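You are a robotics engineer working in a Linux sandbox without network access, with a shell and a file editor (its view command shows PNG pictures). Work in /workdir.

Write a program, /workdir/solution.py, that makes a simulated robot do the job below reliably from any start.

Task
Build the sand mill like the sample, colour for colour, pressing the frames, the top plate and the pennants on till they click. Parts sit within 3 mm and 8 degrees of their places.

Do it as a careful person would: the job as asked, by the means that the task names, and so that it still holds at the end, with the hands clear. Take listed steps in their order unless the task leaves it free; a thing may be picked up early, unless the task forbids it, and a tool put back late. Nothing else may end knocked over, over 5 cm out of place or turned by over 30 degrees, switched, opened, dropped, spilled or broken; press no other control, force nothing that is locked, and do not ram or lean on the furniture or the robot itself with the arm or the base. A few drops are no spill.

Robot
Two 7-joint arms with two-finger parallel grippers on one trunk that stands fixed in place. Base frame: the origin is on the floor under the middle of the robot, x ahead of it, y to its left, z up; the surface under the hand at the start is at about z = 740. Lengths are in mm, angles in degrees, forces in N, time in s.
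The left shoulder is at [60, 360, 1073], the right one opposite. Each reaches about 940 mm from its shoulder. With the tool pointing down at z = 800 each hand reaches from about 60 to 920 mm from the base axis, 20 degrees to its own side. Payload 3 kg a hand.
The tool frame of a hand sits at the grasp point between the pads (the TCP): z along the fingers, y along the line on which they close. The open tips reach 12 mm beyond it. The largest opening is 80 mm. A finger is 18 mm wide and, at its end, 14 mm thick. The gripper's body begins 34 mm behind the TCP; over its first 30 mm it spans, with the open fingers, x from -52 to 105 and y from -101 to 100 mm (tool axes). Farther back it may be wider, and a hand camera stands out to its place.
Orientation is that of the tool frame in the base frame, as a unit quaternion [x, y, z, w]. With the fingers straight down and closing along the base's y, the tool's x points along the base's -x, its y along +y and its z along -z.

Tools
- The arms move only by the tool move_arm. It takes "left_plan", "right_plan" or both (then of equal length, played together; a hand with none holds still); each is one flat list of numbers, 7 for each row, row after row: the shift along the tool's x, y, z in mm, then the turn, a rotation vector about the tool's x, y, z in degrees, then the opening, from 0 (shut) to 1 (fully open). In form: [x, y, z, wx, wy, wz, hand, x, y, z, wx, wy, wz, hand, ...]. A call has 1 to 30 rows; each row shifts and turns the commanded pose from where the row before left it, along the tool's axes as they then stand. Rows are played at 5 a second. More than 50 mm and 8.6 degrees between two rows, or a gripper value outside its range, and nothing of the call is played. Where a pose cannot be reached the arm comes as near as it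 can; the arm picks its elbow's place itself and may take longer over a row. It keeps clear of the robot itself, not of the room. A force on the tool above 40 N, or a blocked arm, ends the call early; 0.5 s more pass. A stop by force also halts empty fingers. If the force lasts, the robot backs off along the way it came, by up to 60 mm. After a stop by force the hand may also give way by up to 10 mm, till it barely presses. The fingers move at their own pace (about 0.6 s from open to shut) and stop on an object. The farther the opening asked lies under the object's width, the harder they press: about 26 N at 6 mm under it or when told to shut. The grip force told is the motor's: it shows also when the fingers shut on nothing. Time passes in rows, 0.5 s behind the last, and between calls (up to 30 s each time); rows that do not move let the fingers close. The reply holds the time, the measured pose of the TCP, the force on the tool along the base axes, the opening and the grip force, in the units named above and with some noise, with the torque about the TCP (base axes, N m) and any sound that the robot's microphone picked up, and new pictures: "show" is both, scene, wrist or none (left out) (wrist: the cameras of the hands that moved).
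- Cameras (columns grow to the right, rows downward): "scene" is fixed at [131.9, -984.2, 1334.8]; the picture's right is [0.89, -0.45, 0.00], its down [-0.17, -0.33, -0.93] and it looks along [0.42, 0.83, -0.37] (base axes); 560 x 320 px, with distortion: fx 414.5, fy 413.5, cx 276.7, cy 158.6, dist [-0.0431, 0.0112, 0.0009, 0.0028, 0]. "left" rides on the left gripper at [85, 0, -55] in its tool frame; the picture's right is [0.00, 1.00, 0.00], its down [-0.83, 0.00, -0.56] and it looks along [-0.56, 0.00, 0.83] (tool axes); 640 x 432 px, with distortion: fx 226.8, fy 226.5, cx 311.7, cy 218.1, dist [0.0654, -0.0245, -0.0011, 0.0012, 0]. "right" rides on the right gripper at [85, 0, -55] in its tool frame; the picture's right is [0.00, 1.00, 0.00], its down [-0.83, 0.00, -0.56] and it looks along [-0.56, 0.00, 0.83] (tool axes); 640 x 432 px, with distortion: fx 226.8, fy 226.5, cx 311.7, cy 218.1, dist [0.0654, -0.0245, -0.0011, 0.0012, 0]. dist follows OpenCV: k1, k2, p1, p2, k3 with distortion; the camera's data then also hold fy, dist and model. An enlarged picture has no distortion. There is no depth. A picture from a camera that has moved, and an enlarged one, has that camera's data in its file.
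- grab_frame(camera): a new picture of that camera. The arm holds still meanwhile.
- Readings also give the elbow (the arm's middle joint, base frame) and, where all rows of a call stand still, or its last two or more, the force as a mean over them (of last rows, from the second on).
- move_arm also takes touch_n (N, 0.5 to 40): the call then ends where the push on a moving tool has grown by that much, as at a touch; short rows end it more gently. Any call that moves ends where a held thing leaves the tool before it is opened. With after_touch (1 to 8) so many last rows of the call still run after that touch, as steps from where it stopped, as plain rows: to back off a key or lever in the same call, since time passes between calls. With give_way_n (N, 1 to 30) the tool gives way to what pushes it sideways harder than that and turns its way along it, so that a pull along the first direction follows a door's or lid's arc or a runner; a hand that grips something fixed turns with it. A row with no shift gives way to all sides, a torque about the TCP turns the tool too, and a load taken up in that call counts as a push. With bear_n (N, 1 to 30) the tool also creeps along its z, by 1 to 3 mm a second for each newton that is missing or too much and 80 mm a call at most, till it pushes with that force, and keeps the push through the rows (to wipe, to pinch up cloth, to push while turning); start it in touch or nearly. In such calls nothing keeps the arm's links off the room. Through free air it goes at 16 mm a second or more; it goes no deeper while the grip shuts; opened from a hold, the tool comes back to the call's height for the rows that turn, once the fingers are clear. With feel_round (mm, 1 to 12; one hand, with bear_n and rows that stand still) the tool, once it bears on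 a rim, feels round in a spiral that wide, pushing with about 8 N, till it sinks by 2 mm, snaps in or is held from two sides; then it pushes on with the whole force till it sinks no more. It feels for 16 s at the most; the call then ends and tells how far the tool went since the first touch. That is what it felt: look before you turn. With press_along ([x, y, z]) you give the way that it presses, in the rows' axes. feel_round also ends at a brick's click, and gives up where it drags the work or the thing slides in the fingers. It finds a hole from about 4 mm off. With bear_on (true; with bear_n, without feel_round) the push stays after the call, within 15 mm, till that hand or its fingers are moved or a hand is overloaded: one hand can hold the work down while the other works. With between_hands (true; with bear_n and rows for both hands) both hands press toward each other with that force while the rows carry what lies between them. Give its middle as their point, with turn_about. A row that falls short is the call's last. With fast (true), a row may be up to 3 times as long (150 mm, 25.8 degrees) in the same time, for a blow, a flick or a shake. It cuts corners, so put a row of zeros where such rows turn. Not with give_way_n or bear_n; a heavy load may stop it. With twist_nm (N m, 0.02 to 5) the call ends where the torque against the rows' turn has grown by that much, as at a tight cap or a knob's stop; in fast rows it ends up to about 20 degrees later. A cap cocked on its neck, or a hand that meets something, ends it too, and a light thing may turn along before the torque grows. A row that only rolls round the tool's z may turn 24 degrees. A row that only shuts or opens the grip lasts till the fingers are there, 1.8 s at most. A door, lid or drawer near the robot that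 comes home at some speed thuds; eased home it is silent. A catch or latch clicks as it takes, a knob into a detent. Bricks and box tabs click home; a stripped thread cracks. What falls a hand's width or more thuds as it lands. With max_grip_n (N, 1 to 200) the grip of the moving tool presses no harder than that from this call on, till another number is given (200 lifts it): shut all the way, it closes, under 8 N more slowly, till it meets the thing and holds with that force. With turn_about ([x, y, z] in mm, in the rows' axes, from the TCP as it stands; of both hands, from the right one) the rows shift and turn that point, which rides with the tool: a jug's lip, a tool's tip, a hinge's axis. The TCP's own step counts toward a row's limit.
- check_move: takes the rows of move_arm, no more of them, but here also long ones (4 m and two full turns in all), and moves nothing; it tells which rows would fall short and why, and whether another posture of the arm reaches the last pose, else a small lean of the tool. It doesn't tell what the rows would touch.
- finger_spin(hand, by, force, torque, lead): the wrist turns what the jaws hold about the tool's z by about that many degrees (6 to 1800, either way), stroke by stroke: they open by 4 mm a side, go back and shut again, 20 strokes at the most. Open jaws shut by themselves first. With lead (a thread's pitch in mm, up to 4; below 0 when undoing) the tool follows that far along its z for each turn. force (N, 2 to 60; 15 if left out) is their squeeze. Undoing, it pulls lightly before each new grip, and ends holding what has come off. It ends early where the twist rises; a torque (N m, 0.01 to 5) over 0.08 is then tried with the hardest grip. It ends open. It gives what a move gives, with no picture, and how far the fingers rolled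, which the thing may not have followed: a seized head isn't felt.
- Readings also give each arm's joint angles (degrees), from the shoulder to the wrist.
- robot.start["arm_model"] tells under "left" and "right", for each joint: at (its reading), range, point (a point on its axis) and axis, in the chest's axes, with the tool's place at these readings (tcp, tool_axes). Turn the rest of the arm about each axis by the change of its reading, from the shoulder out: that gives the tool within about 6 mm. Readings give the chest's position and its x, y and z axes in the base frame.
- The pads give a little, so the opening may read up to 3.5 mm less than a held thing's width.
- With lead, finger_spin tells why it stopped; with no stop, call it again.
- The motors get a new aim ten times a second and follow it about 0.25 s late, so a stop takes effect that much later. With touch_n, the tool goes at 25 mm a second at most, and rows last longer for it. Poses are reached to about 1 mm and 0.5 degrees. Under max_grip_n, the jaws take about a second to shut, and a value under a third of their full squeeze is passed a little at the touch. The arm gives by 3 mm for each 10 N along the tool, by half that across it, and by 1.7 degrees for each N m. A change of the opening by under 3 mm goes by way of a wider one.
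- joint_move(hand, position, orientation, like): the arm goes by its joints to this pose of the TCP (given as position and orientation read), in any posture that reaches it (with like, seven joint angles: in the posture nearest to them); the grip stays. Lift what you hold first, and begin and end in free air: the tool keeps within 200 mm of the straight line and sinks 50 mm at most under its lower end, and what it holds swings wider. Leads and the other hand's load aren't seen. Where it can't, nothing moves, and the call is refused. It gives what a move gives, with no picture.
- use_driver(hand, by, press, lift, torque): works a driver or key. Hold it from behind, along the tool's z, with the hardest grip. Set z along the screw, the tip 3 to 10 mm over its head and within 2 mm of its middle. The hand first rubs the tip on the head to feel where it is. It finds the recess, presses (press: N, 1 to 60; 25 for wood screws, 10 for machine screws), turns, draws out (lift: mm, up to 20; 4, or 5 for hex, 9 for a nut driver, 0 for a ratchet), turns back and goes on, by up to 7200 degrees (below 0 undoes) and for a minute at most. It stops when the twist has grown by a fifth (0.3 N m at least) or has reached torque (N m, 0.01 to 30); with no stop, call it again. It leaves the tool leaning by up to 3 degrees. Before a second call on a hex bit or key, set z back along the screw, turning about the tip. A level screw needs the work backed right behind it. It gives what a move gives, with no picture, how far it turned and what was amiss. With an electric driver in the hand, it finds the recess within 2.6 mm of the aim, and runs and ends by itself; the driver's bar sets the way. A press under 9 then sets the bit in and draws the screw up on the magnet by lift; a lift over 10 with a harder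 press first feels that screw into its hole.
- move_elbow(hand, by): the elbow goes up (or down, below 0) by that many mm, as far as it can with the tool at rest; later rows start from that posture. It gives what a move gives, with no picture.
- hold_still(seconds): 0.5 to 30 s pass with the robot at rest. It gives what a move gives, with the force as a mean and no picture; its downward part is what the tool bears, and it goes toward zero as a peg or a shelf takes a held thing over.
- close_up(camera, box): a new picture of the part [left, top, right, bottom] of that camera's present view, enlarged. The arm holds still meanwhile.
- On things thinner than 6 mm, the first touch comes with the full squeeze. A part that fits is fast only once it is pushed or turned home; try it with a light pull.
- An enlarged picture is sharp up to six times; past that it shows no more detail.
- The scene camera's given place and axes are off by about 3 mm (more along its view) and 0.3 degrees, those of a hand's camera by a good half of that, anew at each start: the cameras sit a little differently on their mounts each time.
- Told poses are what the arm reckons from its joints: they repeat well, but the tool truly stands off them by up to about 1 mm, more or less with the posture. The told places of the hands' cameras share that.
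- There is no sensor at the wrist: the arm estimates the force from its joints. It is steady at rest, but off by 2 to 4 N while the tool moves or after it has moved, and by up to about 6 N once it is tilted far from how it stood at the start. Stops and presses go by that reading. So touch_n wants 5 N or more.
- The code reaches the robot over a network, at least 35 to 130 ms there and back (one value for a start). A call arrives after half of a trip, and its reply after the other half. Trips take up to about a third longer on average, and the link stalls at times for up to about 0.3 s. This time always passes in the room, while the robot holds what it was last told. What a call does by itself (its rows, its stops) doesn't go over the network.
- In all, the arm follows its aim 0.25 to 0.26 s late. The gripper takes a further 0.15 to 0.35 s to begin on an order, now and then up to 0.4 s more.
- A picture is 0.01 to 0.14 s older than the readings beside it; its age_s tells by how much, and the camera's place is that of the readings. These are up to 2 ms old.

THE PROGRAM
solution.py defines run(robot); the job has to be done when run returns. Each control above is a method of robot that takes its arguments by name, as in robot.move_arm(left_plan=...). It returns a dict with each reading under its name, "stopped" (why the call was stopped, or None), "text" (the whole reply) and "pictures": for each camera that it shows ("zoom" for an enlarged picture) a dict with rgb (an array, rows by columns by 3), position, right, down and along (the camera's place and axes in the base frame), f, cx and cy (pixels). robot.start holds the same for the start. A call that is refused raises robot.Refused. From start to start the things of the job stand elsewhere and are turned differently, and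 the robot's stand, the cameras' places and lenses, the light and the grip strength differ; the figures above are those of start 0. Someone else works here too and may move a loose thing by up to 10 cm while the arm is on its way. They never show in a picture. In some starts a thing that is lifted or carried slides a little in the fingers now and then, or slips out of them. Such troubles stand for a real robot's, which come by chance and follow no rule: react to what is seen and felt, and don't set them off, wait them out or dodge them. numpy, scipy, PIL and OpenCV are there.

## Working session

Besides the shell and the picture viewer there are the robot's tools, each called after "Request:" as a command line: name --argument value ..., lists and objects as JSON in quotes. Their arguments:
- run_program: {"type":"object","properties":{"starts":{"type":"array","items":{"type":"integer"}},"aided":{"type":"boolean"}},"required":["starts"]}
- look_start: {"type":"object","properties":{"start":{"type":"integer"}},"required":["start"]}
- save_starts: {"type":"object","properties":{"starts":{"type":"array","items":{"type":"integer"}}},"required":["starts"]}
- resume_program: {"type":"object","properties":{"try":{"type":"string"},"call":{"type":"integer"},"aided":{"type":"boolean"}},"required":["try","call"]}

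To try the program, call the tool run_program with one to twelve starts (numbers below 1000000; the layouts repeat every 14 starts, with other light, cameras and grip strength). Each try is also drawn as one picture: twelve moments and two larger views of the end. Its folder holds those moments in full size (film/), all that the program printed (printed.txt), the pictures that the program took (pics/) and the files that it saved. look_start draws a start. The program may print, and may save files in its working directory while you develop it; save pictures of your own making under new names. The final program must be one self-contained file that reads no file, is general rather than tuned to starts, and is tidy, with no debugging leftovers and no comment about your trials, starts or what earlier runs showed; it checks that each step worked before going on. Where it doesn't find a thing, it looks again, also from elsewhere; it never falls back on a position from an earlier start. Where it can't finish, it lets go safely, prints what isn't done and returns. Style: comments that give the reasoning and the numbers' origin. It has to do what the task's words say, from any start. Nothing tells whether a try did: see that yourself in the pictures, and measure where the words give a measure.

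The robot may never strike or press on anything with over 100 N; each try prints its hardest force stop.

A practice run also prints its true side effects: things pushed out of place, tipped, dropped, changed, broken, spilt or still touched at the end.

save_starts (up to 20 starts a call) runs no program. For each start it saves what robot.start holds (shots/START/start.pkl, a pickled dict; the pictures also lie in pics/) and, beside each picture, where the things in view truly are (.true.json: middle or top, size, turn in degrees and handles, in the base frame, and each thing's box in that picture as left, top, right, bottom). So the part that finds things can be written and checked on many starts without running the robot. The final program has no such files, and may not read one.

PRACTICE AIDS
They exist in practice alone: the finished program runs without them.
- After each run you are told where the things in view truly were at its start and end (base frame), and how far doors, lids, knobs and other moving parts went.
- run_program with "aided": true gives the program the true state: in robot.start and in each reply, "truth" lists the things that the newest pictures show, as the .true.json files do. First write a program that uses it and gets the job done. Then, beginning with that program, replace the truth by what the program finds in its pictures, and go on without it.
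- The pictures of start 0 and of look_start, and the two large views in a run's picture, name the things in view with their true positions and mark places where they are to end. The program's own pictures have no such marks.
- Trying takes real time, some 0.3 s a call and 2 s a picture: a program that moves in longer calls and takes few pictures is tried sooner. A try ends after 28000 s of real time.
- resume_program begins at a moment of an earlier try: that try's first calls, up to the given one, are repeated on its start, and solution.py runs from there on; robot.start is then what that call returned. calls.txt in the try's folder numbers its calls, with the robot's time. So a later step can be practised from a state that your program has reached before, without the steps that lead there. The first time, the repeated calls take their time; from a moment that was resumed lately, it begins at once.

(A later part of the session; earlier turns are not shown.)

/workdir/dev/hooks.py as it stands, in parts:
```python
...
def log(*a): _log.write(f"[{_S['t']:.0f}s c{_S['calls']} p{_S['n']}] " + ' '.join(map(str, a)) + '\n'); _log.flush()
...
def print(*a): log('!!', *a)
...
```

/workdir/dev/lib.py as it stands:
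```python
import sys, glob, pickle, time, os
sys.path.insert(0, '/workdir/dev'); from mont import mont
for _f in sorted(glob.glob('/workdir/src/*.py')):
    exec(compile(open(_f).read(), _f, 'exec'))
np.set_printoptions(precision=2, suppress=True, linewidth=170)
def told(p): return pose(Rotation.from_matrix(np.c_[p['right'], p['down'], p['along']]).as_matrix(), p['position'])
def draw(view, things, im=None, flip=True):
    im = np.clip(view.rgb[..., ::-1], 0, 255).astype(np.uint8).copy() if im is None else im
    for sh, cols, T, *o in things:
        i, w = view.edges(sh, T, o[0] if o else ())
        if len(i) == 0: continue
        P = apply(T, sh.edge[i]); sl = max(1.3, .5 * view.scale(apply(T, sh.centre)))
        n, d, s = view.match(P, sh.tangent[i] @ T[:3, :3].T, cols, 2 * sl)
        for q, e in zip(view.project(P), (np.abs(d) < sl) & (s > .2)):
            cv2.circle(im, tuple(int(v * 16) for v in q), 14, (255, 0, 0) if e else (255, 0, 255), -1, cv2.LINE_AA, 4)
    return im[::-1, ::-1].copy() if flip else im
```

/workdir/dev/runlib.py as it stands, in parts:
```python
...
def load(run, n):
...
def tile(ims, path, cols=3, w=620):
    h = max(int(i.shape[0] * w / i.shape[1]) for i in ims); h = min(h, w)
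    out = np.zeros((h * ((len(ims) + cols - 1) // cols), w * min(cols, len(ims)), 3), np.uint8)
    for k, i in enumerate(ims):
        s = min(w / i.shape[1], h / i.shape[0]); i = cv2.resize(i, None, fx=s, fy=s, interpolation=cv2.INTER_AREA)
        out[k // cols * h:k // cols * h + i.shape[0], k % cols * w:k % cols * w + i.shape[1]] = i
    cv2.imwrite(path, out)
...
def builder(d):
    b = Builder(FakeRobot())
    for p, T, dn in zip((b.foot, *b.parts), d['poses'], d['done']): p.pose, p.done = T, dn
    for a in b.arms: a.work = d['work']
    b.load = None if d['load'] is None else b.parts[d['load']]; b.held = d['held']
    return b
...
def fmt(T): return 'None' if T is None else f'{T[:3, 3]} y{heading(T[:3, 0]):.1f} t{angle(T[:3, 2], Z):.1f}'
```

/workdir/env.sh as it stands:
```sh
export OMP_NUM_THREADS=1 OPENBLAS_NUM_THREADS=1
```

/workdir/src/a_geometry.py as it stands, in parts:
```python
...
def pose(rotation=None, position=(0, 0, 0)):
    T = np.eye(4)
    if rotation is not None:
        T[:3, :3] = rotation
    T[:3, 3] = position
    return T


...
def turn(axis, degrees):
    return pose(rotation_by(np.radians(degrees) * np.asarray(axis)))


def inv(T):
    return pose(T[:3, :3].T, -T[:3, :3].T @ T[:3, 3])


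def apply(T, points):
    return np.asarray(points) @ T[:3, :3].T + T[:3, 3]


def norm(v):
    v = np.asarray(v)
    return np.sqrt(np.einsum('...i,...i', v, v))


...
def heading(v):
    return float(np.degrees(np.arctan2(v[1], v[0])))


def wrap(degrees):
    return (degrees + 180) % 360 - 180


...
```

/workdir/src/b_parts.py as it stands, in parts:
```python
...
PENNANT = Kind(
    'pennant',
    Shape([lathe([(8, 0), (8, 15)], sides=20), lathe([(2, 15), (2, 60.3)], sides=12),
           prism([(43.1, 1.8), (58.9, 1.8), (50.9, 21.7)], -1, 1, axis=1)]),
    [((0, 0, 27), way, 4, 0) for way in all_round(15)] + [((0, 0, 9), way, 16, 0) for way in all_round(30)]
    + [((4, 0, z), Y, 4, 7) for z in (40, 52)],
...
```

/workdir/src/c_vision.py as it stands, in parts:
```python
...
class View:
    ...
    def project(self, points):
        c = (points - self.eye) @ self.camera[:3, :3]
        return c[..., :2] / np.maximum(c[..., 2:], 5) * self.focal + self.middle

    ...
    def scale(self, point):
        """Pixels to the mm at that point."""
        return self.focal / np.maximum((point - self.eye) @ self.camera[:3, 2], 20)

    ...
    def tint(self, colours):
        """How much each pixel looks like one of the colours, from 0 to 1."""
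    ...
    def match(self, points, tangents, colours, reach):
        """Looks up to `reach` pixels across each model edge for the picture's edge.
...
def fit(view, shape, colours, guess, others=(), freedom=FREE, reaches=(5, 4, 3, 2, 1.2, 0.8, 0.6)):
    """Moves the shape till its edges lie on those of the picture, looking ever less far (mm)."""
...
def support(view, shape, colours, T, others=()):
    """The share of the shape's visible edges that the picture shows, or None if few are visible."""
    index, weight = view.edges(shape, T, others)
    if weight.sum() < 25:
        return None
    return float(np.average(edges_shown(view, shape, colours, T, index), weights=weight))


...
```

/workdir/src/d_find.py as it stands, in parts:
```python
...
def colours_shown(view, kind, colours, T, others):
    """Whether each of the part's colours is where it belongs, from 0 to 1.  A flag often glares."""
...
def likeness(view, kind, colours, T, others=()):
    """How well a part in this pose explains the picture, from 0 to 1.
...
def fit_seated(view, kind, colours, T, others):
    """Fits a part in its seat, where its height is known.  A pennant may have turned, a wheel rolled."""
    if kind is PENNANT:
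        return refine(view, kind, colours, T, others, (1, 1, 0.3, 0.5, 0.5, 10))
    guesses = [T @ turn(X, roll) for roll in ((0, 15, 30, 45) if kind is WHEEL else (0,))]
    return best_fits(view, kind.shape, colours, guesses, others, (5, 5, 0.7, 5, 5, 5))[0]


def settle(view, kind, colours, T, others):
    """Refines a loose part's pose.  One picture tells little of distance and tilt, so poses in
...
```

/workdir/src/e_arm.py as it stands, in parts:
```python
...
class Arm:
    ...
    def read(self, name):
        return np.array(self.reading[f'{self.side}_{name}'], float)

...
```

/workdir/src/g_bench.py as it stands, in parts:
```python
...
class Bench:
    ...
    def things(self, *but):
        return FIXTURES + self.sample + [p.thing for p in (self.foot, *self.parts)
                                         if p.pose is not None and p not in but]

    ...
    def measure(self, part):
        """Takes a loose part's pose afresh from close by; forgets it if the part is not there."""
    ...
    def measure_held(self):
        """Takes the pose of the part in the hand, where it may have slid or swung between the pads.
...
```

View /tmp/show.png

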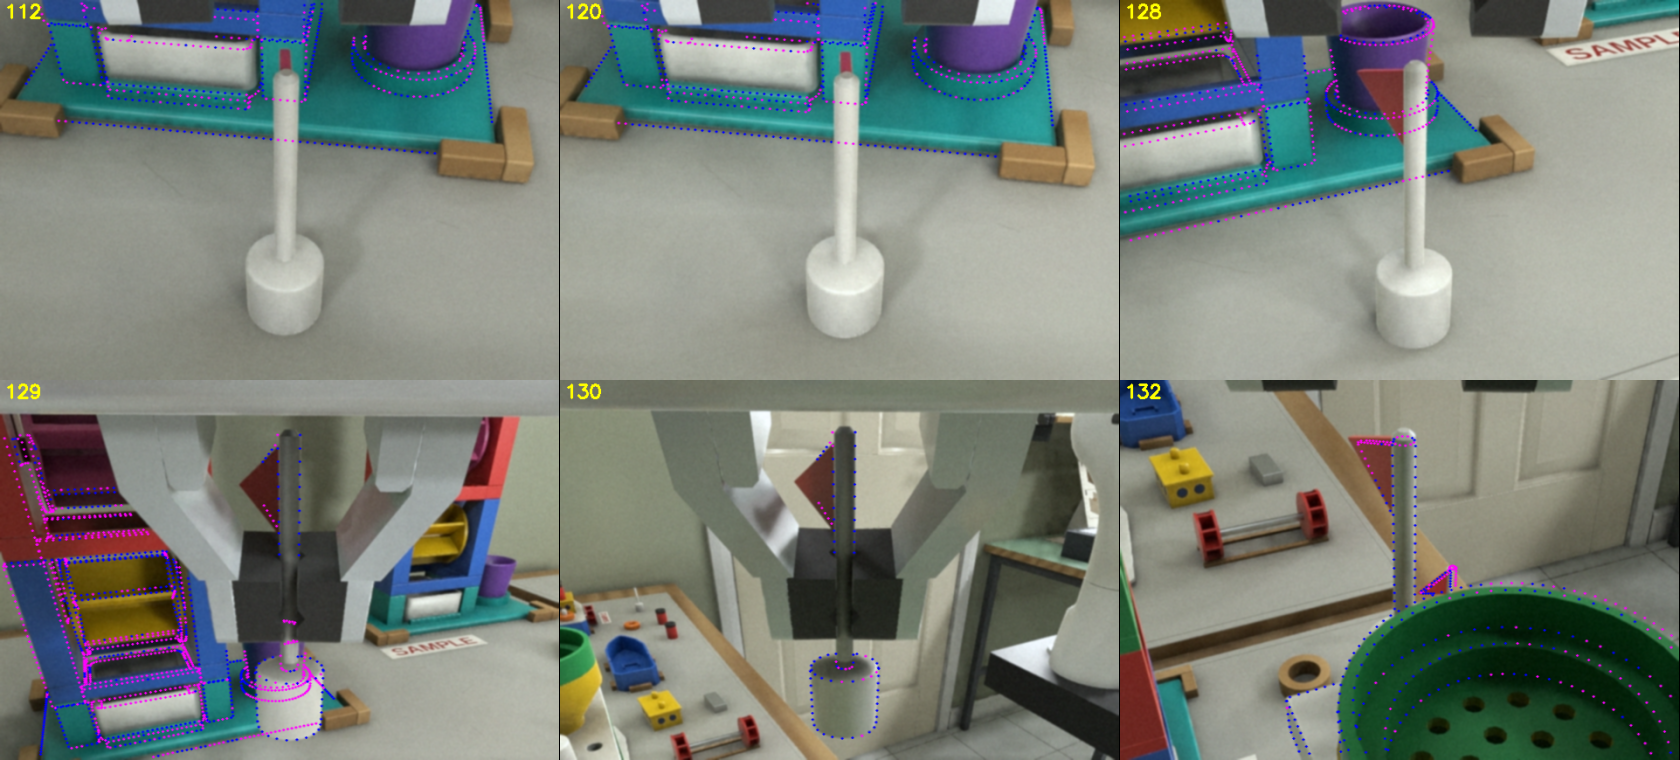

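```bash
cd /workdir && . ./env.sh && cat > /tmp/t.py <<'E'
exec(open('/workdir/dev/runlib.py').read())
np.set_printoptions(precision=1, suppress=True)
for n in (112,120,128,129,130,131,132,133,138):
    v,d=load('030_start31',n)
    W=inv(d['work'])
    for t in d['truth']:
        if 'pennant' in t['name']:
            c=apply(W,t['centre'])
            if c[0]<100: print(n,t['name'],c,{k:t[k] for k in t if k not in('name','centre','box')})
v,d=load('030_start31',112)
p=[p for p in d['parts'] if p.kind is PENNANT and p.pose[0,3]<100][0]
o=d['things'](p)
print(fmt(p.pose))
T=fit(v,PENNANT.shape,p.colours,p.pose,o)
s,T=settle(v,PENNANT,p.colours,T,o)
print(s,fmt(T),support(v,PENNANT.shape,p.colours,T,o),colours_shown(v,PENNANT,p.colours,T,o))
for a in range(-10,11,2):
    P=T@turn(Z,a); print(a,support(v,PENNANT.shape,p.colours,P,o),colours_shown(v,PENNANT,p.colours,P,o),likeness(v,PENNANT,p.colours,P,o))
ims=[draw(v,[(PENNANT.shape,p.colours,T,o)])]
for n in (129,130):
    v,d=load('030_start31',n); e=load('030_start31',n+1)[1]
    im=draw(v,[(PENNANT.shape,p.colours,d['tool']@e['held'])]); h,w=im.shape[:2]; ims.append(im[:h//2,w//4:3*w//4])
tile(ims,'/tmp/show.png')
E
python3 /tmp/t.py
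```

```text
112 red pennant [ 18.  -83.3  30. ] {'size': [30.0, 16.0, 61.0], 'yaw': 8.0, 'tilt': 0, 'foot_top_z': [752.0, 813.0]}
120 red pennant [ 18.  -83.3  30. ] {'size': [30.0, 16.0, 61.0], 'yaw': 8.0, 'tilt': 0, 'foot_top_z': [752.0, 813.0]}
128 red pennant [ 18.  -83.3  30. ] {'size': [30.0, 16.0, 61.0], 'yaw': 8.0, 'tilt': 0, 'foot_top_z': [752.0, 813.0]}
129 red pennant [  10.9 -100.3   81. ] {'size': [30.0, 16.0, 61.0], 'yaw': 9.0, 'tilt': 0, 'foot_top_z': [802.0, 864.0]}
130 red pennant [ 32.3  -0.3 282. ] {'size': [30.0, 16.0, 61.0], 'yaw': -90.0, 'tilt': 0, 'foot_top_z': [1003.0, 1064.0]}
131 red pennant [ 32.3  -0.3 282. ] {'size': [30.0, 16.0, 61.0], 'yaw': -91.0, 'tilt': 0, 'foot_top_z': [1003.0, 1064.0]}
132 red pennant [ 32.3   0.7 222. ] {'size': [30.0, 16.0, 61.0], 'yaw': -84.0, 'tilt': 0, 'foot_top_z': [944.0, 1005.0]}
133 red pennant [ 32.3   0.7 221. ] {'size': [30.0, 16.0, 61.0], 'yaw': -84.0, 'tilt': 0, 'foot_top_z': [942.0, 1003.0]}
138 red pennant [ 32.3   0.7 221. ] {'size': [30.0, 16.0, 61.0], 'yaw': -84.0, 'tilt': 0, 'foot_top_z': [942.0, 1003.0]}
138 red pennant [-55.7   1.  221. ] {'size': [30.0, 16.0, 61.0], 'yaw': -91.0, 'tilt': 0, 'foot_top_z': [942.0, 1003.0]}
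[ 17.4 -91.    0.1] y98.1 t0.3
0.04 [ 19.2 -91.2   0. ] y111.6 t0.2 0.7621236255760835 0.0
-10 0.7755140133081705 0.0 0.0
-8 0.808349724095222 0.0 0.0
-6 0.7957921145726904 0.0 0.0
-4 0.7727589325027839 0.0 0.0
-2 0.7783557814674592 0.0 0.0
0 0.7621236255760835 0.0 0.0
2 0.7550669283322706 0.0 0.0
4 0.7412343952328725 0.0 0.0
6 0.728566636440161 0.0 0.0
8 0.7267568280529684 0.0 0.0
10 0.7269729103350061 0.0 0.0
```

View /tmp/show.png

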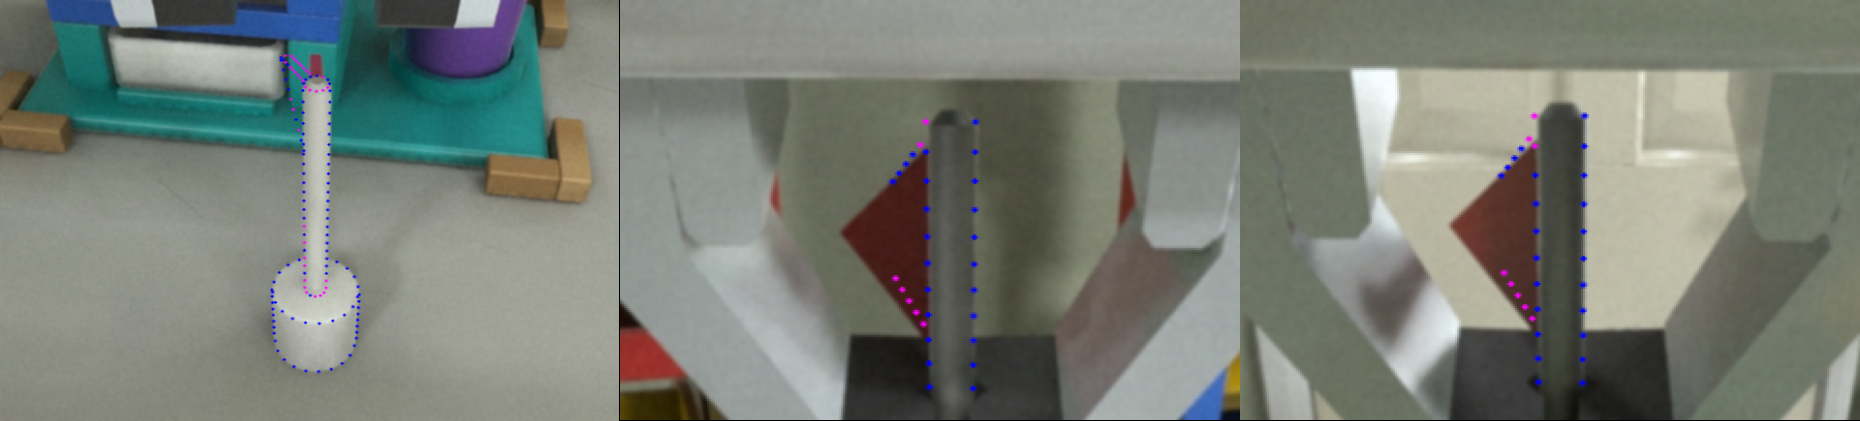

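```bash
cd /workdir && . ./env.sh && ls runs | awk -F_ '{print $1}' | uniq -c | tr '\n' ' '; ls dev; grep -n "FINGER\b\|PALM" src/*.py; sed -n 1,75p src/e_arm.py
```

```text
      1 002       1 003      12 004       1 005      10 006       1 007       1 008       1 009       1 010       1 011       3 012       6 013       1 014       1 015       1 016       1 017       1 018       1 019       1 020       3 021       1 022       6 023       1 024       1 025       7 026       4 027       1 028       6 029       6 030 base.py
e1.py
e2.py
e3.py
e4.py
e5.py
ed.py
ehead.py
evset.py
final.py
fing.py
fing2.py
hooks.py
joints.py
kin.py
layouts.py
lg.sh
lib.py
measure.py
mkset.py
mont.py
ortho.py
plan2.sh
rbuild.sh
refit.py
refit2.py
refit3.py
runlib.py
set.pkl
show.py
showset.py
sim.py
sum.sh
t.py
tfind.py
tplan.py
tzoom.py
x1.py
xbuild.sh
xhead.py
src/e_arm.py:10:FINGER = Shape([prism([(4, -40), (27, -40), (26, -20), (15, -3), (14, 12), (0, 12), (0, -4), (4, -5)],
src/e_arm.py:12:PALM = Shape([block((-20, 21), (-101, 101), (-60, -33.5))], spacing=20)
src/e_arm.py:273:        hand = [(FINGER, tool @ turn(Z, a) @ shift(0, self.gap / 2, 0)) for a in (0, 180)]
src/e_arm.py:274:        return View(reply['pictures']['zoom'], tool @ self.mount, self.gains, hand + [(PALM, tool)])
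src/f_plan.py:9:PALM_BOXES = [((-20, 20), (-101, 101), (-100, -34)), ((-52, -20), (-16, 16), (-83, -43)),
src/f_plan.py:36:               for p, boxes in ((points, PALM_BOXES), (outside, finger_boxes))


# ----------------------------------------------------------------------------------------------
# The arms
# ----------------------------------------------------------------------------------------------

CAMERA = pose(np.array([(0, 1, 0), (-0.8271, 0, -0.5621), (-0.5621, 0, 0.8271)]).T, (85, 0, -55))
WIDEST = 80
WRIST_BACK, WRIST_ASIDE = 207, 88                    # the wrist's middle from the TCP, by the arm model
FINGER = Shape([prism([(4, -40), (27, -40), (26, -20), (15, -3), (14, 12), (0, 12), (0, -4), (4, -5)],
                      -10, 10, axis=0)])
PALM = Shape([block((-20, 21), (-101, 101), (-60, -33.5))], spacing=20)
# The left gripper in its tool frame, as measured with the other hand's camera: palm, the box behind
# it, camera, camera rod, knob, cable and wrist.  The right gripper is its mirror image.
BODY = [np.array([[(18, -102, z), (middle, 0, z), (end, y, z), (-end, y, z), (-middle, 0, z), (-18, -102, z)]
                  for z, middle, end, y in ((-100, 31, 27, 97), (-34, 19, 18, 100))]),
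        block((-52, -20), (-16, 16), (-83, -43)), apply(CAMERA, block((-13, 13), (-13, 13), (-24, 0))),
        prism([(-102, 28), (-92, 28), (-69, 84), (-80, 84)], -5, 5, axis=1),
        block((-35, 35), (0, 89), (-143, -102)), block((-6, 6), (-104, 0), (-126, -82)),
        lathe([(45, -165), (45, -95)], sides=12)]
BODY_POINTS = surface_points(triangles_of(BODY), 8)


class Trouble(Exception):
    """A step did not go as planned."""


def hand_pose(position, yaw, lean=0):
    """Fingers down, the camera looking towards `yaw`; a lean points the fingers that way, too."""
    return shift(position) @ turn(Z, yaw) @ turn(Y, 180 - lean)


def raised(T, height):
    return shift(0, 0, height) @ T


def between(A, B, step, degrees):
    """Poses from after A up to B, at most so far apart."""
    count = int(max(norm(B[:3, 3] - A[:3, 3]) / step, norm(turn_between(A, B)) / degrees)) + 1
    return [blend(A, B, (k + 1) / count) for k in range(count)]


def rows_along(poses, step):
    return [T for A, B in zip(poses, poses[1:]) if not np.allclose(A, B, atol=1e-3)
            for T in between(A, B, step, 8)] or poses[:1]


def plan_rows(poses, gap):
    return [float(number) for A, B in zip(poses, poses[1:])
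            for number in (*(inv(A) @ B)[:3, 3], *turn_between(A, B), min(1, gap / WIDEST))]


class PadEdges:
    """Those edges of the black pads that the hand's camera sees, in the form that `fit` takes."""

    def __init__(self, gap):
        lines = np.array([[(9, 9.45, -2.7), (9, 9.45, 9.1)], [(9, 3, 10.6), (9, 8.7, 10.6)],
                          [(-9, 2, -4.2), (-9, 5.5, -4.2)]]) + (0, gap / 2, 0)
        lines = np.vstack([lines, lines * (1, -1, 1)])
        self.edge = np.vstack([np.linspace(a, b, 20) for a, b in lines])
        self.tangent = np.repeat(unit(lines[:, 1] - lines[:, 0]), 20, axis=0)
        self.length, self.centre = np.ones(len(self.edge)), np.zeros(3)

    def edges_seen(self, eye):
        return np.arange(len(self.edge)), True


class Arm:
    """One arm with its gripper and camera.  All poses are in the work frame."""

    def __init__(self, robot, side, work):
        self.robot, self.side, self.work = robot, side, work
        self.reading = dict(robot.start)
        self.lens = robot.start['pictures'][side]
        self.mount, self.gains = CAMERA, np.ones(3)
```

```bash
cd /workdir && sed -n 75,300p src/e_arm.py
```

```text
        self.mount, self.gains = CAMERA, np.ones(3)
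        self.mirror = 1 if side == 'left' else -1
        self.body = BODY_POINTS * (1, self.mirror, 1)
        self.aim, self.opening = self.tool, WIDEST   # what the arm was last told
        self.heard = ''                              # all sounds so far
        model = robot.start['arm_model'][side]
        self.shoulder_in_base = np.add(robot.start['chest position'], model['point'][1])
        # The arms mirror each other, so their last joints count in opposite senses.
        sense = -np.sign(np.dot(model['axis'][6], model['tool_axes'][2]))
        self.twist_range = sorted(sense * np.array(model['range'][6]))
        self.easy_joints = list(model['at'])

    def read(self, name):
        return np.array(self.reading[f'{self.side}_{name}'], float)

    @property
    def tool(self):
        rotation = Rotation.from_quat(self.read('orientation')).as_matrix()
        return inv(self.work) @ pose(rotation, self.read('position'))

    @property
    def gap(self):
        return float(self.read('finger_gap'))

    @property
    def lag(self):
        """How far the tool is held up over its aim: 1 mm for about 2 N, and steadier than the told force."""
        return (self.tool - self.aim)[2, 3]

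    @property
    def flipped(self):
        """Passing through nearly straight, the wrist may roll over to the forearm's other side."""
        return abs(self.read('joint angles')[4]) > 90

    @property
    def shoulder(self):
        return apply(inv(self.work), self.shoulder_in_base)

    @property
    def rest(self):
        """A pose close before the shoulder, where the hand is out of the other arm's way."""
        return inv(self.work) @ hand_pose(self.shoulder_in_base * (1, 0.95, 1) + (210, 0, 7), 0)

    # Reach

    def lowest_at(self, positions):
        """Near the shoulder the hand stays as high as at rest, since the elbow folds no farther."""
        return self.rest[2, 3] - 350 * ramp(norm((positions - self.shoulder)[:, :2]), 290, 430)

    def forearm(self, wrists):
        """Its direction with the elbow on top.  By the arm model, the upper arm is 327 and the forearm
        393 mm long, and the forearm's axis misses the elbow by 12 degrees."""
        span, outward = norm(wrists - self.shoulder)[..., None], unit(wrists - self.shoulder)
        dip = np.arccos(np.clip((span ** 2 + 393 ** 2 - 327 ** 2) / (2 * span * 393), -1, 1)) + np.radians(12)
        return outward * np.cos(dip) - unit(square_to(Z, outward)) * np.sin(dip)

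    def inward(self, positions, axes):
        """The side of the tool's axis on which the wrist sits: about where the forearm comes from.

        Where the wrist is nearly straight, the arm rather swings its elbow and keeps to the shoulder's side.
        """
        flanges = positions - WRIST_BACK * axes
        back = unit(square_to((self.shoulder - flanges) * (1, 1, 0), axes))
        return unit(0.6 * back - square_to(self.forearm(flanges + WRIST_ASIDE * back), axes))

    def twist(self, tools):
        """About the last joint's angle in these poses, anticlockwise as seen from above."""
        inward = self.inward(tools[..., :3, 3], tools[..., :3, 2])
        x, y = (dot(tools[..., :3, k], inward) for k in (0, 1))
        middle = np.mean(self.twist_range)
        return middle + wrap(np.degrees(np.arctan2(y, x)) - middle)

    def posture(self, tools):
        """How awkward each pose is (infinite if out of reach), and points along wrist and forearm.

        The last two points are where the wrist's hub gets to if the elbow has drifted either way.
        """
        axes = tools[:, :3, 2]
        inward = self.inward(tools[:, :3, 3], axes)
        sideways = self.mirror * np.cross(inward, axes)          # the forearm holds the wrist from this side
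        flange = tools[:, :3, 3] - WRIST_BACK * axes
        wrist = flange + WRIST_ASIDE * inward
        span, forearm = norm(wrist - self.shoulder), self.forearm(wrist)
        back = unit(square_to((self.shoulder - flange) * (1, 1, 0), axes))
        bend = np.degrees(np.arcsin(-dot(forearm, back)))
        spare = np.ptp(self.twist_range) / 2 - np.abs(self.twist(tools) - np.mean(self.twist_range))
        cost = (4 * ramp(span, 680, 712) ** 2 + 2 * ramp(spare, 35, 8) + ramp(spare, 160, 0) / 2
                + 4 * ramp(dot(inward, back), 0.87, 0.5))
        cost[(span > 712) | (spare < 8) | (bend < -24)] = np.inf
        links = [flange, wrist, wrist - 90 * forearm, wrist - 200 * forearm, wrist - 90 * forearm + 70 * sideways]
        hubs = [wrist + 85 * sideways + k * (inward - sideways) for k in (0, -28, 28)]
        return cost, np.stack(links + hubs, axis=1)

    def way(self, A, B):
        """Poses from after A to B on a straight line, turning the way that the last joint allows."""
        twists = self.twist(A), self.twist(B)
        count = int(max(abs(twists[1] - twists[0]), angle(A[:3, 2], B[:3, 2])) / 40) + 1
        poses = []
        for share in np.arange(1, count) / count:
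            position, axis = ((A + share * (B - A))[:3, k] for k in (3, 2))
            axis = unit(axis)
            x = apply(turn(axis, -np.interp(share, (0, 1), twists)), self.inward(position, axis))
            poses.append(pose(np.c_[x, np.cross(axis, x), axis], position))
        return poses + [B]

    def short_at(self, poses):
        """Asks the robot about a run of poses; gives the index of the first that it cannot reach."""
        rows = plan_rows([self.aim] + poses[:30], self.opening)
        try:
            text = self.robot.check_move(**{f'{self.side}_plan': rows})['text']
        except self.robot.Refused:
            return None
        short = re.search(r'fall short: row (\d+)', text)
        return int(short[1]) - 1 if short else None

    # Moving

    def take(self, reply):
        self.reading.update(reply)
        self.heard += str(reply.get('heard') or '')

    def play(self, poses, **options):
        """Moves through the poses, one to a row.  Gives the reason if it ended early."""
        for k in range(0, len(poses), 30):
            rows = plan_rows([self.aim] + poses[k:k + 30], self.opening)
            reply = self.robot.move_arm(**{f'{self.side}_plan': rows}, **options)
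            self.take(reply)
            if reply['stopped'] or 'out of reach' in reply['text']:
                self.aim = self.tool
                return reply['stopped'] or 'out of reach'
            self.aim = poses[k:k + 30][-1]
        return None

    def go(self, *poses, step=40, **options):
        """Moves through free air, easing into the last pose."""
        rows = rows_along([self.aim, *poses], step)
        rows[-1:] = between(([self.aim] + rows)[-2], rows[-1], 20, 4)
        ended = self.play(rows, **options)
        if ended:
            raise Trouble(ended)
        self.aim = self.tool                         # so that small errors do not add up

    def nudge(self, *vector):
        """Shifts the aim while in touch with something; the arm then acts as a spring."""
        ended = self.play([shift(*vector) @ self.aim])
        if ended:
            raise Trouble(ended)

    def open_to(self, gap):
        self.opening = min(gap, WIDEST)
        ended = self.play([self.aim] * 2)
        if ended:
            raise Trouble(ended)

    def raise_elbow(self):
        """The elbow drifts aside from move to move, but the room for the arm is reckoned with it on top."""
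        outward = apply(self.work @ self.tool, -WRIST_BACK * Z) - self.shoulder_in_base
        if abs((self.read('elbow') - self.shoulder_in_base) @ unit(np.cross(outward, Z))) > 55:
            self.take(self.robot.move_elbow(hand=self.side, by=200))
            self.aim = self.tool

    def follow(self, route, step=45):
        """Goes along a route in stages, so that the elbow cannot drift far."""
        rows = rows_along([self.aim, *route], step)
        for stage in np.array_split(rows, len(rows) // 12 + 1):
            self.go(*stage, step=48)
            self.raise_elbow()

    def unwind(self):
        """Frees a flipped wrist: straight up, then by the joints to the rest pose."""
        self.play(between(self.tool, raised(self.tool, (self.rest - self.tool)[2, 3]), 40, 8))
        rest = self.work @ self.rest
        try:
            self.take(self.robot.joint_move(hand=self.side, position=rest[:3, 3].tolist(), like=self.easy_joints,
                                            orientation=Rotation.from_matrix(rest[:3, :3]).as_quat().tolist()))
        except self.robot.Refused:
            raise Trouble('the wrist is locked') from None
        self.aim = self.tool

    def wait(self, seconds):
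        self.take(self.robot.hold_still(seconds=seconds))

    # Looking

    def look(self, points):
        """An enlarged picture of the part of the camera's view in which these points lie."""
        tool = self.tool
        seen = apply(inv(tool @ self.mount), points)
        flat = np.clip(seen[:, :2] / np.maximum(seen[:, 2:], 10), -1.4, 1.4)
        k1, k2 = self.lens.get('dist', (0, 0))[:2]
        flat *= np.polyval((k2, k1, 1), norm(flat) ** 2)[:, None]
        pixels = flat * self.lens['f'] + (self.lens['cx'], self.lens['cy'])
        size = np.array(self.lens['rgb'].shape[1::-1])
        half = np.clip(np.ptp(pixels, axis=0), size / 6, size) / 2     # sharp up to six times
        middle = np.clip((pixels.min(axis=0) + pixels.max(axis=0)) / 2, half, size - half)
        box = [int(v) for v in (*(middle - half), *(middle + half))]
        reply = self.robot.close_up(camera=self.side, box=box)
        self.take(reply)
        hand = [(FINGER, tool @ turn(Z, a) @ shift(0, self.gap / 2, 0)) for a in (0, 180)]
        return View(reply['pictures']['zoom'], tool @ self.mount, self.gains, hand + [(PALM, tool)])

    def look_at(self, shape, T, margin):
        corners = apply(T, shape.hull)
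        return self.look(np.vstack([corners + margin * s * axis for s in SIDES for axis in (X, Y, Z)]))

    def calibrate(self):
        """The camera sits up to 3 mm off its stated place; the pads in its picture tell by how much."""
        pads, tool = PadEdges(self.gap), self.tool
        view = self.look(apply(tool, np.vstack([pads.edge * 1.15 + 6 * s * Z for s in SIDES])))
        view.hand = []
        seen = fit(view, pads, ('black',), tool, (), (3, 3, 3, 0.001, 0.001, 0.001),
                   (6, 5, 3, 2, 1.2, 0.8, 0.5))
        error = (inv(tool) @ seen)[:3, 3]
        if support(view, pads, ('black',), seen) > 0.5:
            self.mount = shift(-error) @ self.mount

    def balance(self):
        """Takes out the camera's colour cast by the grey of the board."""
        view = self.look_at(BOARDS, pose(), 0)
        board = view.rgb[view.outline([(BOARDS, pose())]) > 0]
        if len(board) > 5000:
            grey = np.median(board, axis=0) / BOARD_GREY
            self.gains = np.clip(self.gains * grey.mean() / grey, 0.75, 1.3)
```

```bash
cd /workdir && cat src/f_plan.py
```

```text
# ----------------------------------------------------------------------------------------------
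# Room for the hand, grasps and ways
# ----------------------------------------------------------------------------------------------

# What a held part must keep out of: the palm, the box behind it and the camera; then a finger, with
# y counted from its pad.
PALM_BOXES = [((-20, 20), (-101, 101), (-100, -34)), ((-52, -20), (-16, 16), (-83, -43)),
              ((20, 110), (-19, 19), (-100, -47))]
FINGER_BOXES = [((-9, 9), (0, 14), (-4, 12)), ((-9, 9), (3, 20), (-13, -4)),
                ((-10, 10), (8, 26), (-24, -13)), ((-10.5, 10.5), (0, 26), (-34, -24))]
FINGER_LANE = ((-9, 9), (2, 14), (-34, 12))          # what a fingertip sweeps on its way in
FINGER_POINTS = surface_points(triangles_of([block(*box) for box in FINGER_BOXES]), 4)
BODY_CORE = np.array([(0, y, z) for y in (-60, 0, 60) for z in (-45, -90)] + [(0, 0, -160)])   # in it at any slide
PAD_MIDDLE, TIP = 3.5, 12                            # beyond the TCP
MARGINS = ((2, 0.5), (4, 2), (8, 5), (14, 12))       # sideways and upward, from tight to travelling
SLIDES = (0, 10, -10, 19, -19, 27, -27, 34, -34)
EAVES_X = SAMPLE_AT[0] + TOWER_X - 54                # the sample's top plate juts out 19 mm, to here
TIGHT_PLAY, ROOMY_PLAY = 3.5, 7                      # between each open finger and the part


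def disc(radius):
    return cv2.getStructuringElement(cv2.MORPH_ELLIPSE, (2 * radius + 1,) * 2)


def finger_points(*gaps):
    one = np.vstack([FINGER_POINTS + (0, min(gap, WIDEST) / 2, 0) for gap in gaps])
    return np.vstack([one, one * (1, -1, 1)])


def touched(points, gap, margin, finger_boxes=FINGER_BOXES):
    """Whether the hand comes within the margin of any of these points in its tool frame."""
    outside = np.c_[points[:, 0], np.abs(points[:, 1]) - gap / 2, points[:, 2]]
    return any(((p > low - margin) & (p < high + margin)).all(axis=1).any()
               for p, boxes in ((points, PALM_BOXES), (outside, finger_boxes))
               for low, high in np.transpose(boxes, (0, 2, 1)))


def tilt_cost(ups):
    """The cost of leaning the hand; `ups` holds the upward direction in the tool's axes."""
    tilt = np.degrees(np.arccos(np.clip(-ups[..., 2], -1, 1)))
    roll = np.degrees(np.arcsin(np.clip(np.abs(ups[..., 1]), 0, 1)))
    return np.where((tilt < 72) & (roll < 36), (tilt / 25) ** 2 + (roll / 20) ** 2, np.inf)


def room_for(kind, held):
    """A held part's points in the tool frame, then where they get to if it slides and swings."""
    points = apply(held, kind.shape.points[::len(kind.shape.points) // 150])
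    return np.array([points] + [apply(about(PAD_MIDDLE * Z, turn(Y, a)), points) + 10 * Z
                                for a in (-50, -25, 0, 25, 50)])


def under_eaves(points, ceiling):
    """Which points are by the sample's left side, where its top plate juts out, and over any loose part."""
    x, y, z = np.moveaxis(points, -1, 0)
    return (np.abs(x - EAVES_X) < 13) & (np.abs(y - SAMPLE_AT[1]) < 34) & (z > 65) & (z < ceiling)


def two_levels(needed):
    """Splits a way so that, with each piece at its greatest needed height, it runs lowest."""
    needed = maximum_filter1d(needed, 5)
    before, after = np.maximum.accumulate(needed), np.maximum.accumulate(needed[::-1])[::-1]
    share = np.linspace(0, 1, len(needed))
    k = np.argmin(share * before + (1 - share) * after)
    return k, before[k], after[k]


class Relief:
    """Height maps of the table and all on it.  A hand above them is also free to go straight up."""

    LOW, HIGH = np.array([-420, -280]), np.array([440, 200])

    def __init__(self, things, snug=()):
        """The things in `snug` get 2 mm less margin: the fingers have to work close by them."""
        grid = np.stack(np.meshgrid(*map(np.arange, self.LOW, self.HIGH), indexing='ij'), axis=-1)
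        floor = np.where((grid > TABLE[0]).all(axis=-1), floor_z(grid), -400).astype(np.float32)
        tops, snug_tops = np.full((2, *floor.shape), -400, np.float32)
        tops[(grid[..., 0] > NEXT_BOARD_X + 60) & (floor == 0)] = 45      # the other toy's parts
        tops[grid[..., 1] >= WALL_Y] = 5000
        for heights, group in ((tops, things), (snug_tops, snug)):
            for shape, T in group:
                points = apply(T, shape.points)
                np.maximum.at(heights, self.cell(points), points[:, 2])
        self.tops = np.maximum(tops, snug_tops)
        self.maps = [np.max([cv2.dilate(floor, disc(aside)) + 0.3 * up, cv2.dilate(tops, disc(aside)) + up,
                             cv2.erode(cv2.dilate(snug_tops, disc(aside + 1)), disc(3)) + up], axis=0)
                     for aside, up in MARGINS]
        # The wrist's links are 44 to 55 mm in radius.  Their map has cells of 4 mm.
        self.wrist_map = cv2.dilate(self.maps[3][2::4, 2::4], disc(10)) + 50

    def cell(self, points):
        return tuple(np.clip(points[..., k] + (0.5 - self.LOW[k]), 0, self.HIGH[k] - self.LOW[k] - 1)
                     .astype(np.intp) for k in (0, 1))

    def depth(self, tools, points, level, ceiling=None):
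        """For each pose, how far these points of the tool dip into the map of that margin.

        With a ceiling, the room under the sample's eaves counts as free up to that height.
        """
        depths = [np.zeros(0)]
        for k in range(0, len(tools), 200):
            some = tools[k:k + 200].astype(np.float32)
            placed = points.astype(np.float32) @ some[:, :3, :3].transpose(0, 2, 1) + some[:, None, :3, 3]
            dips = self.maps[level][self.cell(placed)] - placed[..., 2]
            if ceiling:
                dips[under_eaves(placed, ceiling)] = -1
            depths.append(dips.max(axis=1))
        return np.concatenate(depths)

    def wrist_depth(self, links):
        return (self.wrist_map[tuple(k // 4 for k in self.cell(links))] - links[..., 2]).max(axis=1)

    def play(self, tool, width):
        """How far each finger may open beyond a part of that width."""
        roomy = self.depth(tool[None], finger_points(width + 2 * ROOMY_PLAY + 4), 0)[0] < 0
        return ROOMY_PLAY if roomy else TIGHT_PLAY

    def costs(self, arm, tools, width, slide=0, ceiling=None):
        """How unwelcome each pose is for taking or leaving a part; infinite where it will not do."""
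        cost = tilt_cost(tools[:, 2])
        left = np.flatnonzero(np.isfinite(cost))
        strain, links = arm.posture(tools[left])
        cost[left] += np.where(self.wrist_depth(links[:, :-2]) < 0, strain + 20 * (self.wrist_depth(links) > 0), np.inf)
        fingers = finger_points(*np.linspace(width + 1, width + 2 * (TIGHT_PLAY + slide), 2 + slide // 12))
        for points, level, penalty in ((arm.body[::12], 0, np.inf), (fingers, 0, np.inf), (arm.body, 0, np.inf),
                                       (fingers, 1, 2), (arm.body, 1, 25), (arm.body, 2, 3)):
            left = np.flatnonzero(np.isfinite(cost))
            cost[left[self.depth(tools[left], points, level, ceiling) > 0]] += penalty
        return cost

    def above(self, tool, load):
        """The pose straight over this one in which the load hangs well clear of what is under it."""
        return raised(tool, np.clip(self.depth(tool[None], np.vstack(load), 3)[0], 40, 80))

    def in_the_open(self, arm, tool, points):
        """The pose, stepped out sideways if it is under the sample's eaves; None if there is no room for that."""
        placed = apply(tool, points)
        x = placed[under_eaves(placed, PLATE_Z) & (self.maps[0][self.cell(placed)] > PLATE_Z), 0]
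        if not len(x):
            return tool
        tool = shift(EAVES_X - 6 - x.max(), 0, 0) @ tool
        free = self.depth(tool[None], points, 0)[0] < 0 and self.wrist_depth(arm.posture(tool[None])[1])[0] < 0
        return tool if free else None

    def route(self, arm, A, B, gap, load=()):
        """Poses that lead from A up, across and down to B, as low as is safe; None if none do."""
        hand, goal = [arm.body, finger_points(gap, arm.gap)[::2]], B
        A, B = (self.in_the_open(arm, T, np.vstack([*hand, *load[:1]])) for T in (A, B))
        if A is None or B is None:
            return None
        at_start, at_end = pose(B[:3, :3], A[:3, 3]), pose(A[:3, :3], B[:3, 3])
        lowest = min(A[2, 3], B[2, 3])
        # Where the wall or a tower leaves no room to turn on the way, turn at the front of the board.
        hubs = [[pose(T[:3, :3], (x, y, lowest)) for T in (A, B)]
                for x in ((A[0, 3] + B[0, 3]) / 2, -170, 110) for y in (-20, -90)]
        options = []
        for vias in [[], [at_start], [at_end]] + hubs:
            if options and len(vias) == 2:
                break
            stops = [A, *vias, B]
            keys = [A] + [T for P, Q in zip(stops, stops[1:]) for T in arm.way(P, Q)]
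            legs = [[A]] + [between(P, Q, 12, 6) for P, Q in zip(keys, keys[1:])]
            dense, corners = np.array(sum(legs, [])), np.cumsum([len(leg) for leg in legs]) - 1
            depth = self.depth(dense, np.vstack([*hand, *load]), 3)
            # At its ends and by the wall, a way has to do with the working margin.
            cramped = (depth > 1000) | ~np.isin(np.arange(len(dense)), np.arange(3, len(dense) - 3))
            depth[cramped] = self.depth(dense[cramped], np.vstack([*hand, *load[:1]]), 0) + 14
            needed = dense[:, 2, 3] + np.maximum(depth, self.wrist_depth(arm.posture(dense)[1]))
            needed = np.maximum(needed, arm.lowest_at(dense[:, :3, 3]))
            needed[[0, -1]] = A[2, 3], B[2, 3]
            split, before, after = two_levels(np.maximum(needed, lowest))
            levels = ([(k, before) for k in (*corners[corners < split], split)]
                      + [(k, after) for k in (split, *corners[corners > split])])
            keys = np.array([raised(dense[k], z - dense[k, 2, 3]) for k, z in levels] + [B])
            if needed.max() < 1000 and np.isfinite(arm.posture(keys[1:-1])[0]).all():
                options.append((norm(np.diff(keys[:, :3, 3], axis=0)).sum() + 2 * before + after
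                                + 80 * len(vias), [A, *keys, goal]))
        return min(options, key=first)[1] if options else None


def symmetries(kind):
    spins = [pose()] if kind.axis is None else [turn(kind.axis, a) for a in range(0, 360, 15)]
    return np.array([L @ S for L in kind.likes for S in spins])


def squared(kind, T):
    """A round part's pose with its spin chosen so that its y axis is level."""
    if kind.axis is None:
        return T
    axis = T[:3, :3] @ kind.axis
    y = unit(np.cross(Z, axis)) if abs(axis[2]) < 0.999 else unit(np.cross(axis, X))
    columns = (axis, y, np.cross(axis, y)) if kind is WHEEL else (np.cross(y, axis), y, axis)
    return pose(np.transpose(columns), T[:3, 3])


class Grasps:
    """Poses of the tool in a part's axes, each with the width it closes on and a dislike."""

    def __init__(self, entries):
        self.tools, self.widths, self.dislikes = map(np.array, zip(*entries))

    def only(self, indices):
        return Grasps(zip(self.tools[indices], self.widths[indices], self.dislikes[indices]))

    def tilt_costs(self, kind, poses):
        """A quick lower bound on each grasp's cost with the part in any of these poses."""
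        ups = np.array([squared(kind, T)[2] for T in poses]).round(2)
        ups = np.unique((np.unique(ups, axis=0)[:, None, None] @ symmetries(kind)).reshape(-1, 4), axis=0)
        ups = np.einsum('pi,gij->pgj', ups, self.tools)
        clear = (ups[..., :3] @ np.hstack(BODY[:3]).reshape(-1, 3).T).min(axis=-1) + ups[..., 3] > TABLE_Z
        return (tilt_cost(ups) + 20 * ~clear).min(axis=0)

    def costs(self, relief, arm, kind, poses):
        """Tool poses and their costs, indexed by part pose, symmetry and grasp."""
        tools = np.array([squared(kind, T) for T in poses])[:, None] @ symmetries(kind)
        tools = tools[:, :, None] @ self.tools
        cost = np.empty(tools.shape[:3])
        for width in np.unique(self.widths):
            some = tools[:, :, self.widths == width]
            cost[:, :, self.widths == width] = relief.costs(
                arm, some.reshape(-1, 4, 4), width).reshape(some.shape[:3])
        return tools, cost

    def picks(self, relief, arm, kind, T):
        """Tool poses that take a part from this pose, their costs and slides, by symmetry and grasp.

        Where the long palm has no room over the part, the hand stands to one side by the slide, at
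        worst also a little askew, and the closing fingers push the part to their middle.
        """
        centred, cost = (a[0] for a in self.costs(relief, arm, kind, [T]))
        tools, slides = centred.copy(), np.zeros(cost.shape)
        points = apply(T, kind.shape.points[::len(kind.shape.points) // 200])
        floor, sunk = points[:, 2].min(), max(0, relief.depth(pose()[None], points, 0)[0])
        hopeful = (np.abs(centred[..., 2, 1]) < 0.15) & np.isfinite(tilt_cost(centred[..., 2, :]))
        hopeful[hopeful] = relief.depth(centred[hopeful], BODY_CORE, 0, PLATE_Z) < 0
        for roll, yaw, pitch in itertools.product((0, 10), (0, 7, -7), (0, 5)):
            if (cost + self.dislikes).min() < (30 if roll or yaw or pitch else 10):
                break
            for slide, width in itertools.product(SLIDES, np.unique(self.widths)):
                i, k = np.nonzero(hopeful & (self.widths == width) & (width + 2 * (abs(slide) + TIGHT_PLAY) <= WIDEST))
                aside = (about(T[:3, 3], turn(Z, yaw)) @ centred[i, k] @ turn(Y, pitch)
                         @ turn(X, roll * np.sign(slide)) @ shift(0, slide, 0))
                other = (relief.costs(arm, aside, width, abs(slide), PLATE_Z - 50)
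                         + 6 + (abs(slide) + abs(yaw) + roll) / 5)
                for n in np.flatnonzero(other < cost[i, k]):
                    at = i[n], k[n]
                    x, y, z = apply(inv(centred[at]), points).T
                    in_lane = (np.abs(x) < 12) & (z < 14) & (y * np.sign(slide) > width / 2 + 3)
                    blocked = relief.depth(shift(*slide * aside[n, :2, 1], 0)[None], points, 0)[0] > sunk + 1
                    # A push that is higher up than half the part's footing may tip it.
                    steep = (aside[n, 2, 3] - floor - 10) / (np.ptp(y[points[:, 2] < floor + 3]) / 2 + 1)
                    other[n] += np.clip(steep - 1, 0, 2) * abs(slide) / 2
                    if (other[n] < cost[at] and not in_lane.any() and not blocked
                            and relief.in_the_open(arm, raised(aside[n], 35), arm.body) is not None):
                        tools[at], cost[at], slides[at] = aside[n], other[n], slide
        return tools, cost, slides


def from_above(position, closing):
    return pose(np.c_[np.cross(closing, -Z), closing, -Z], position)


def presses_of(kind):
    """All ways to bear on the kind with the fingertips; a leaning hand does it near their lower edges."""
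    return Grasps((from_above(middle, flip * closing) @ turn(Y, pitch) @ shift(7 * np.sign(pitch), 0, -TIP),
                   gap, abs(pitch) / 5)
                  for middle, closing, gap in kind.presses for flip in SIDES for pitch in range(-20, 21, 10))


@functools.lru_cache(maxsize=None)
def grasps_of(kind):
    """All ways to come at the kind's pinches in which nothing but the pads touches the part."""
    entries = []
    # A low part can only be had with the ends or the corners of the pads.
    holds = [((0, 0, 0), 0)] + [((x, 0, -3.5), 3 + abs(x) / 4) for x in (0, -4.5, 4.5)
                                if kind not in (FRAME, WHEEL)]
    for (middle, closing, width, dislike), flip in itertools.product(kind.pinches, SIDES):
        if flip < 0 and kind.axis is Z and not middle[1]:
            continue
        for pitch, (offset, worse) in itertools.product(range(-180, 180, 10),
                                                        holds[:1] if dislike == MAKESHIFT else holds):
            G = from_above(middle, flip * closing) @ turn(Y, pitch) @ shift(offset - PAD_MIDDLE * Z)
            if not touched(apply(inv(G), kind.shape.points), width + 5, 0 if dislike == MAKESHIFT else 1.5,
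                           [*FINGER_BOXES, FINGER_LANE]):
                flag_hidden = kind is PENNANT and abs(heading((G @ CAMERA)[:3, 3])) > 120
                entries.append((G, width, dislike + worse + 1.5 * flag_hidden))
    return Grasps(entries)
```

```bash
cd /workdir && . ./env.sh && cat > dev/flagset.py <<'E'
exec(open('/workdir/dev/runlib.py').read())
import re
cases=[]
for run in sorted(glob.glob('/workdir/runs/02[1-9]*')+glob.glob('/workdir/runs/03*')):
    if not os.path.exists(run+'/log.txt'): continue
    cur=None
    for line in open(run+'/log.txt'):
        m=re.match(r'\[\d+s c\d+ p(\d+)\]\s+(.*)',line)
        if not m: continue
        n,txt=int(m[1]),m[2]
        if txt.startswith('MOVE'): cur='pennant' in txt
        what='measure' if txt.startswith('measure red pennant') else 'check' if txt.startswith('check red pennant') else 'held' if txt.startswith('held d') and cur else None
        if not what: continue
        try: v,d=load(run,n)
        except Exception as e: continue
        if not d['truth']: continue
        W=inv(d['work'])
        if what=='held': T=d['tool']@d['held']; k=1+d['load']
        else:
            ps=[(norm(v.project(apply(p.pose,PENNANT.shape.centre))-v.size/2),k) for k,p in enumerate(d['parts']) if p.kind is PENNANT and p.pose is not None]
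            k=min(ps)[1]; T=d['parts'][k].pose
        c=apply(T,PENNANT.shape.centre)
        ts=[(norm(apply(W,t['centre'])-c),t) for t in d['truth'] if 'pennant' in t['name']]
        if not ts: continue
        e,t=min(ts,key=first)
        if e>12 or t['tilt']>25: continue
        cases.append((run,n,what,k,T,wrap(t['yaw']-heading(d['work'][:3,0]))))
pickle.dump(cases,open('/workdir/dev/flags.pkl','wb'))
print(collections.Counter(c[2] for c in cases))
E
python3 dev/flagset.py
cat > dev/flagev.py <<'E'
exec(open('/workdir/dev/runlib.py').read())
import sys
cases=pickle.load(open('/workdir/dev/flags.pkl','rb'))
if len(sys.argv)>1: exec(open(sys.argv[1]).read())
errs=collections.defaultdict(list)
for run,n,what,k,T,yaw in cases:
    v,d=load(run,n); b=builder(d); p=b.parts[k-1]
    class A: tool=d['tool']; look_at=staticmethod(lambda *a: v)
    b.arm=A
    if what=='held': b.measure_held(); P=d['tool']@b.held
    elif what=='measure': b.measure(p); P=p.pose
    else: P=fit_seated(v,PENNANT,p.colours,p.pose,b.things(p))
    e=99 if P is None else wrap(heading(P[:3,0])-yaw)
    errs[what].append(e)
    if abs(e)>2.2: print(os.path.basename(run),n,what,'prior %.1f -> %.1f'%(wrap(heading(T[:3,0])-yaw),e),'eye at %.0f'%heading(apply(inv(T),v.eye)))
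for w,e in errs.items(): print(w,len(e),np.percentile(np.abs(e),[50,90,95,100]).round(1))
E
time python3 dev/flagev.py
```

```text
Counter({'held': 175, 'measure': 129, 'check': 55})
021_start10 42 held prior -0.9 -> 4.4 eye at 1
021_start10 105 held prior -10.1 -> -9.1 eye at 176
021_start11 84 held prior -9.7 -> -9.8 eye at 175
021_start11 87 held prior 1.5 -> 2.2 eye at 179
021_start11 88 held prior -3.5 -> 2.4 eye at -175
021_start8 99 held prior -9.5 -> -9.5 eye at 176
023_start2 123 held prior 2.6 -> 3.4 eye at -1
026_start12 98 held prior -3.4 -> -10.4 eye at 179
026_start13 103 held prior -1.6 -> -7.0 eye at -165
026_start13 108 check prior 0.6 -> 2.5 eye at -167
026_start6 95 held prior 2.0 -> 5.8 eye at -16
026_start6 103 check prior 0.4 -> -2.5 eye at 164
027_start26 106 held prior -1.1 -> -2.2 eye at -180
028_start12 2 held prior 0.1 -> -2.7 eye at 179
028_start12 5 held prior -5.2 -> 14.4 eye at -175
028_start12 9 check prior 0.8 -> -6.3 eye at 179
029_start0 104 check prior 0.8 -> 3.7 eye at -163
029_start10 48 held prior -0.1 -> 2.2 eye at 0
029_start10 103 held prior -1.1 -> 4.8 eye at -2
030_start31 46 held prior -40.3 -> -18.0 eye at -90
030_start31 112 measure prior 0.4 -> 99.0 eye at -180
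030_start31 120 measure prior 0.3 -> 99.0 eye at -180
030_start31 129 held prior 0.4 -> -7.3 eye at 150
030_start31 130 held prior -7.2 -> -6.9 eye at 158
030_start40 100 held prior -0.6 -> 5.9 eye at -0
measure 129 [ 0.3  0.7  0.8 99. ]
held 175 [ 0.4  2.2  6.2 18. ]
check 55 [0.5 1.4 2.5 6.3]
real	0m56.454s
user	0m56.597s
sys	0m0.671s
```

```bash
cd /workdir && . ./env.sh && cat > dev/flagshow.py <<'E'
exec(open('/workdir/dev/runlib.py').read())
import sys
cases=pickle.load(open('/workdir/dev/flags.pkl','rb'))
ims=[]
for a in sys.argv[1:]:
    r,m=a.split(':')
    for run,n,what,k,T,yaw in cases:
        if run.endswith(r) and n==int(m):
            v,d=load(run,n)
            c=v.project(apply(T,(5,0,48))); h=int(v.scale(apply(T,(0,0,50)))*24)
            x,y=np.clip(c.astype(int)-h,0,None)
            im=np.uint8(np.clip(v.rgb,0,255))[y:y+2*h,x:x+2*h,::-1]
            t=np.uint8(v.tint(('red',))*255)[y:y+2*h,x:x+2*h]
            im=cv2.resize(np.hstack([im,cv2.merge([t]*3)]),(560,280))
            cv2.putText(im,a,(5,20),0,.6,(0,255,255),2); ims.append(im)
tile(ims,'/tmp/show.png',3,560)
E
python3 dev/flagshow.py 021_start10:42 021_start10:105 026_start12:98 026_start13:103 026_start6:95 028_start12:5 028_start12:9 029_start10:103 030_start31:46 030_start40:100 030_start31:112 029_start0:104
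```

```text
(no output)
```

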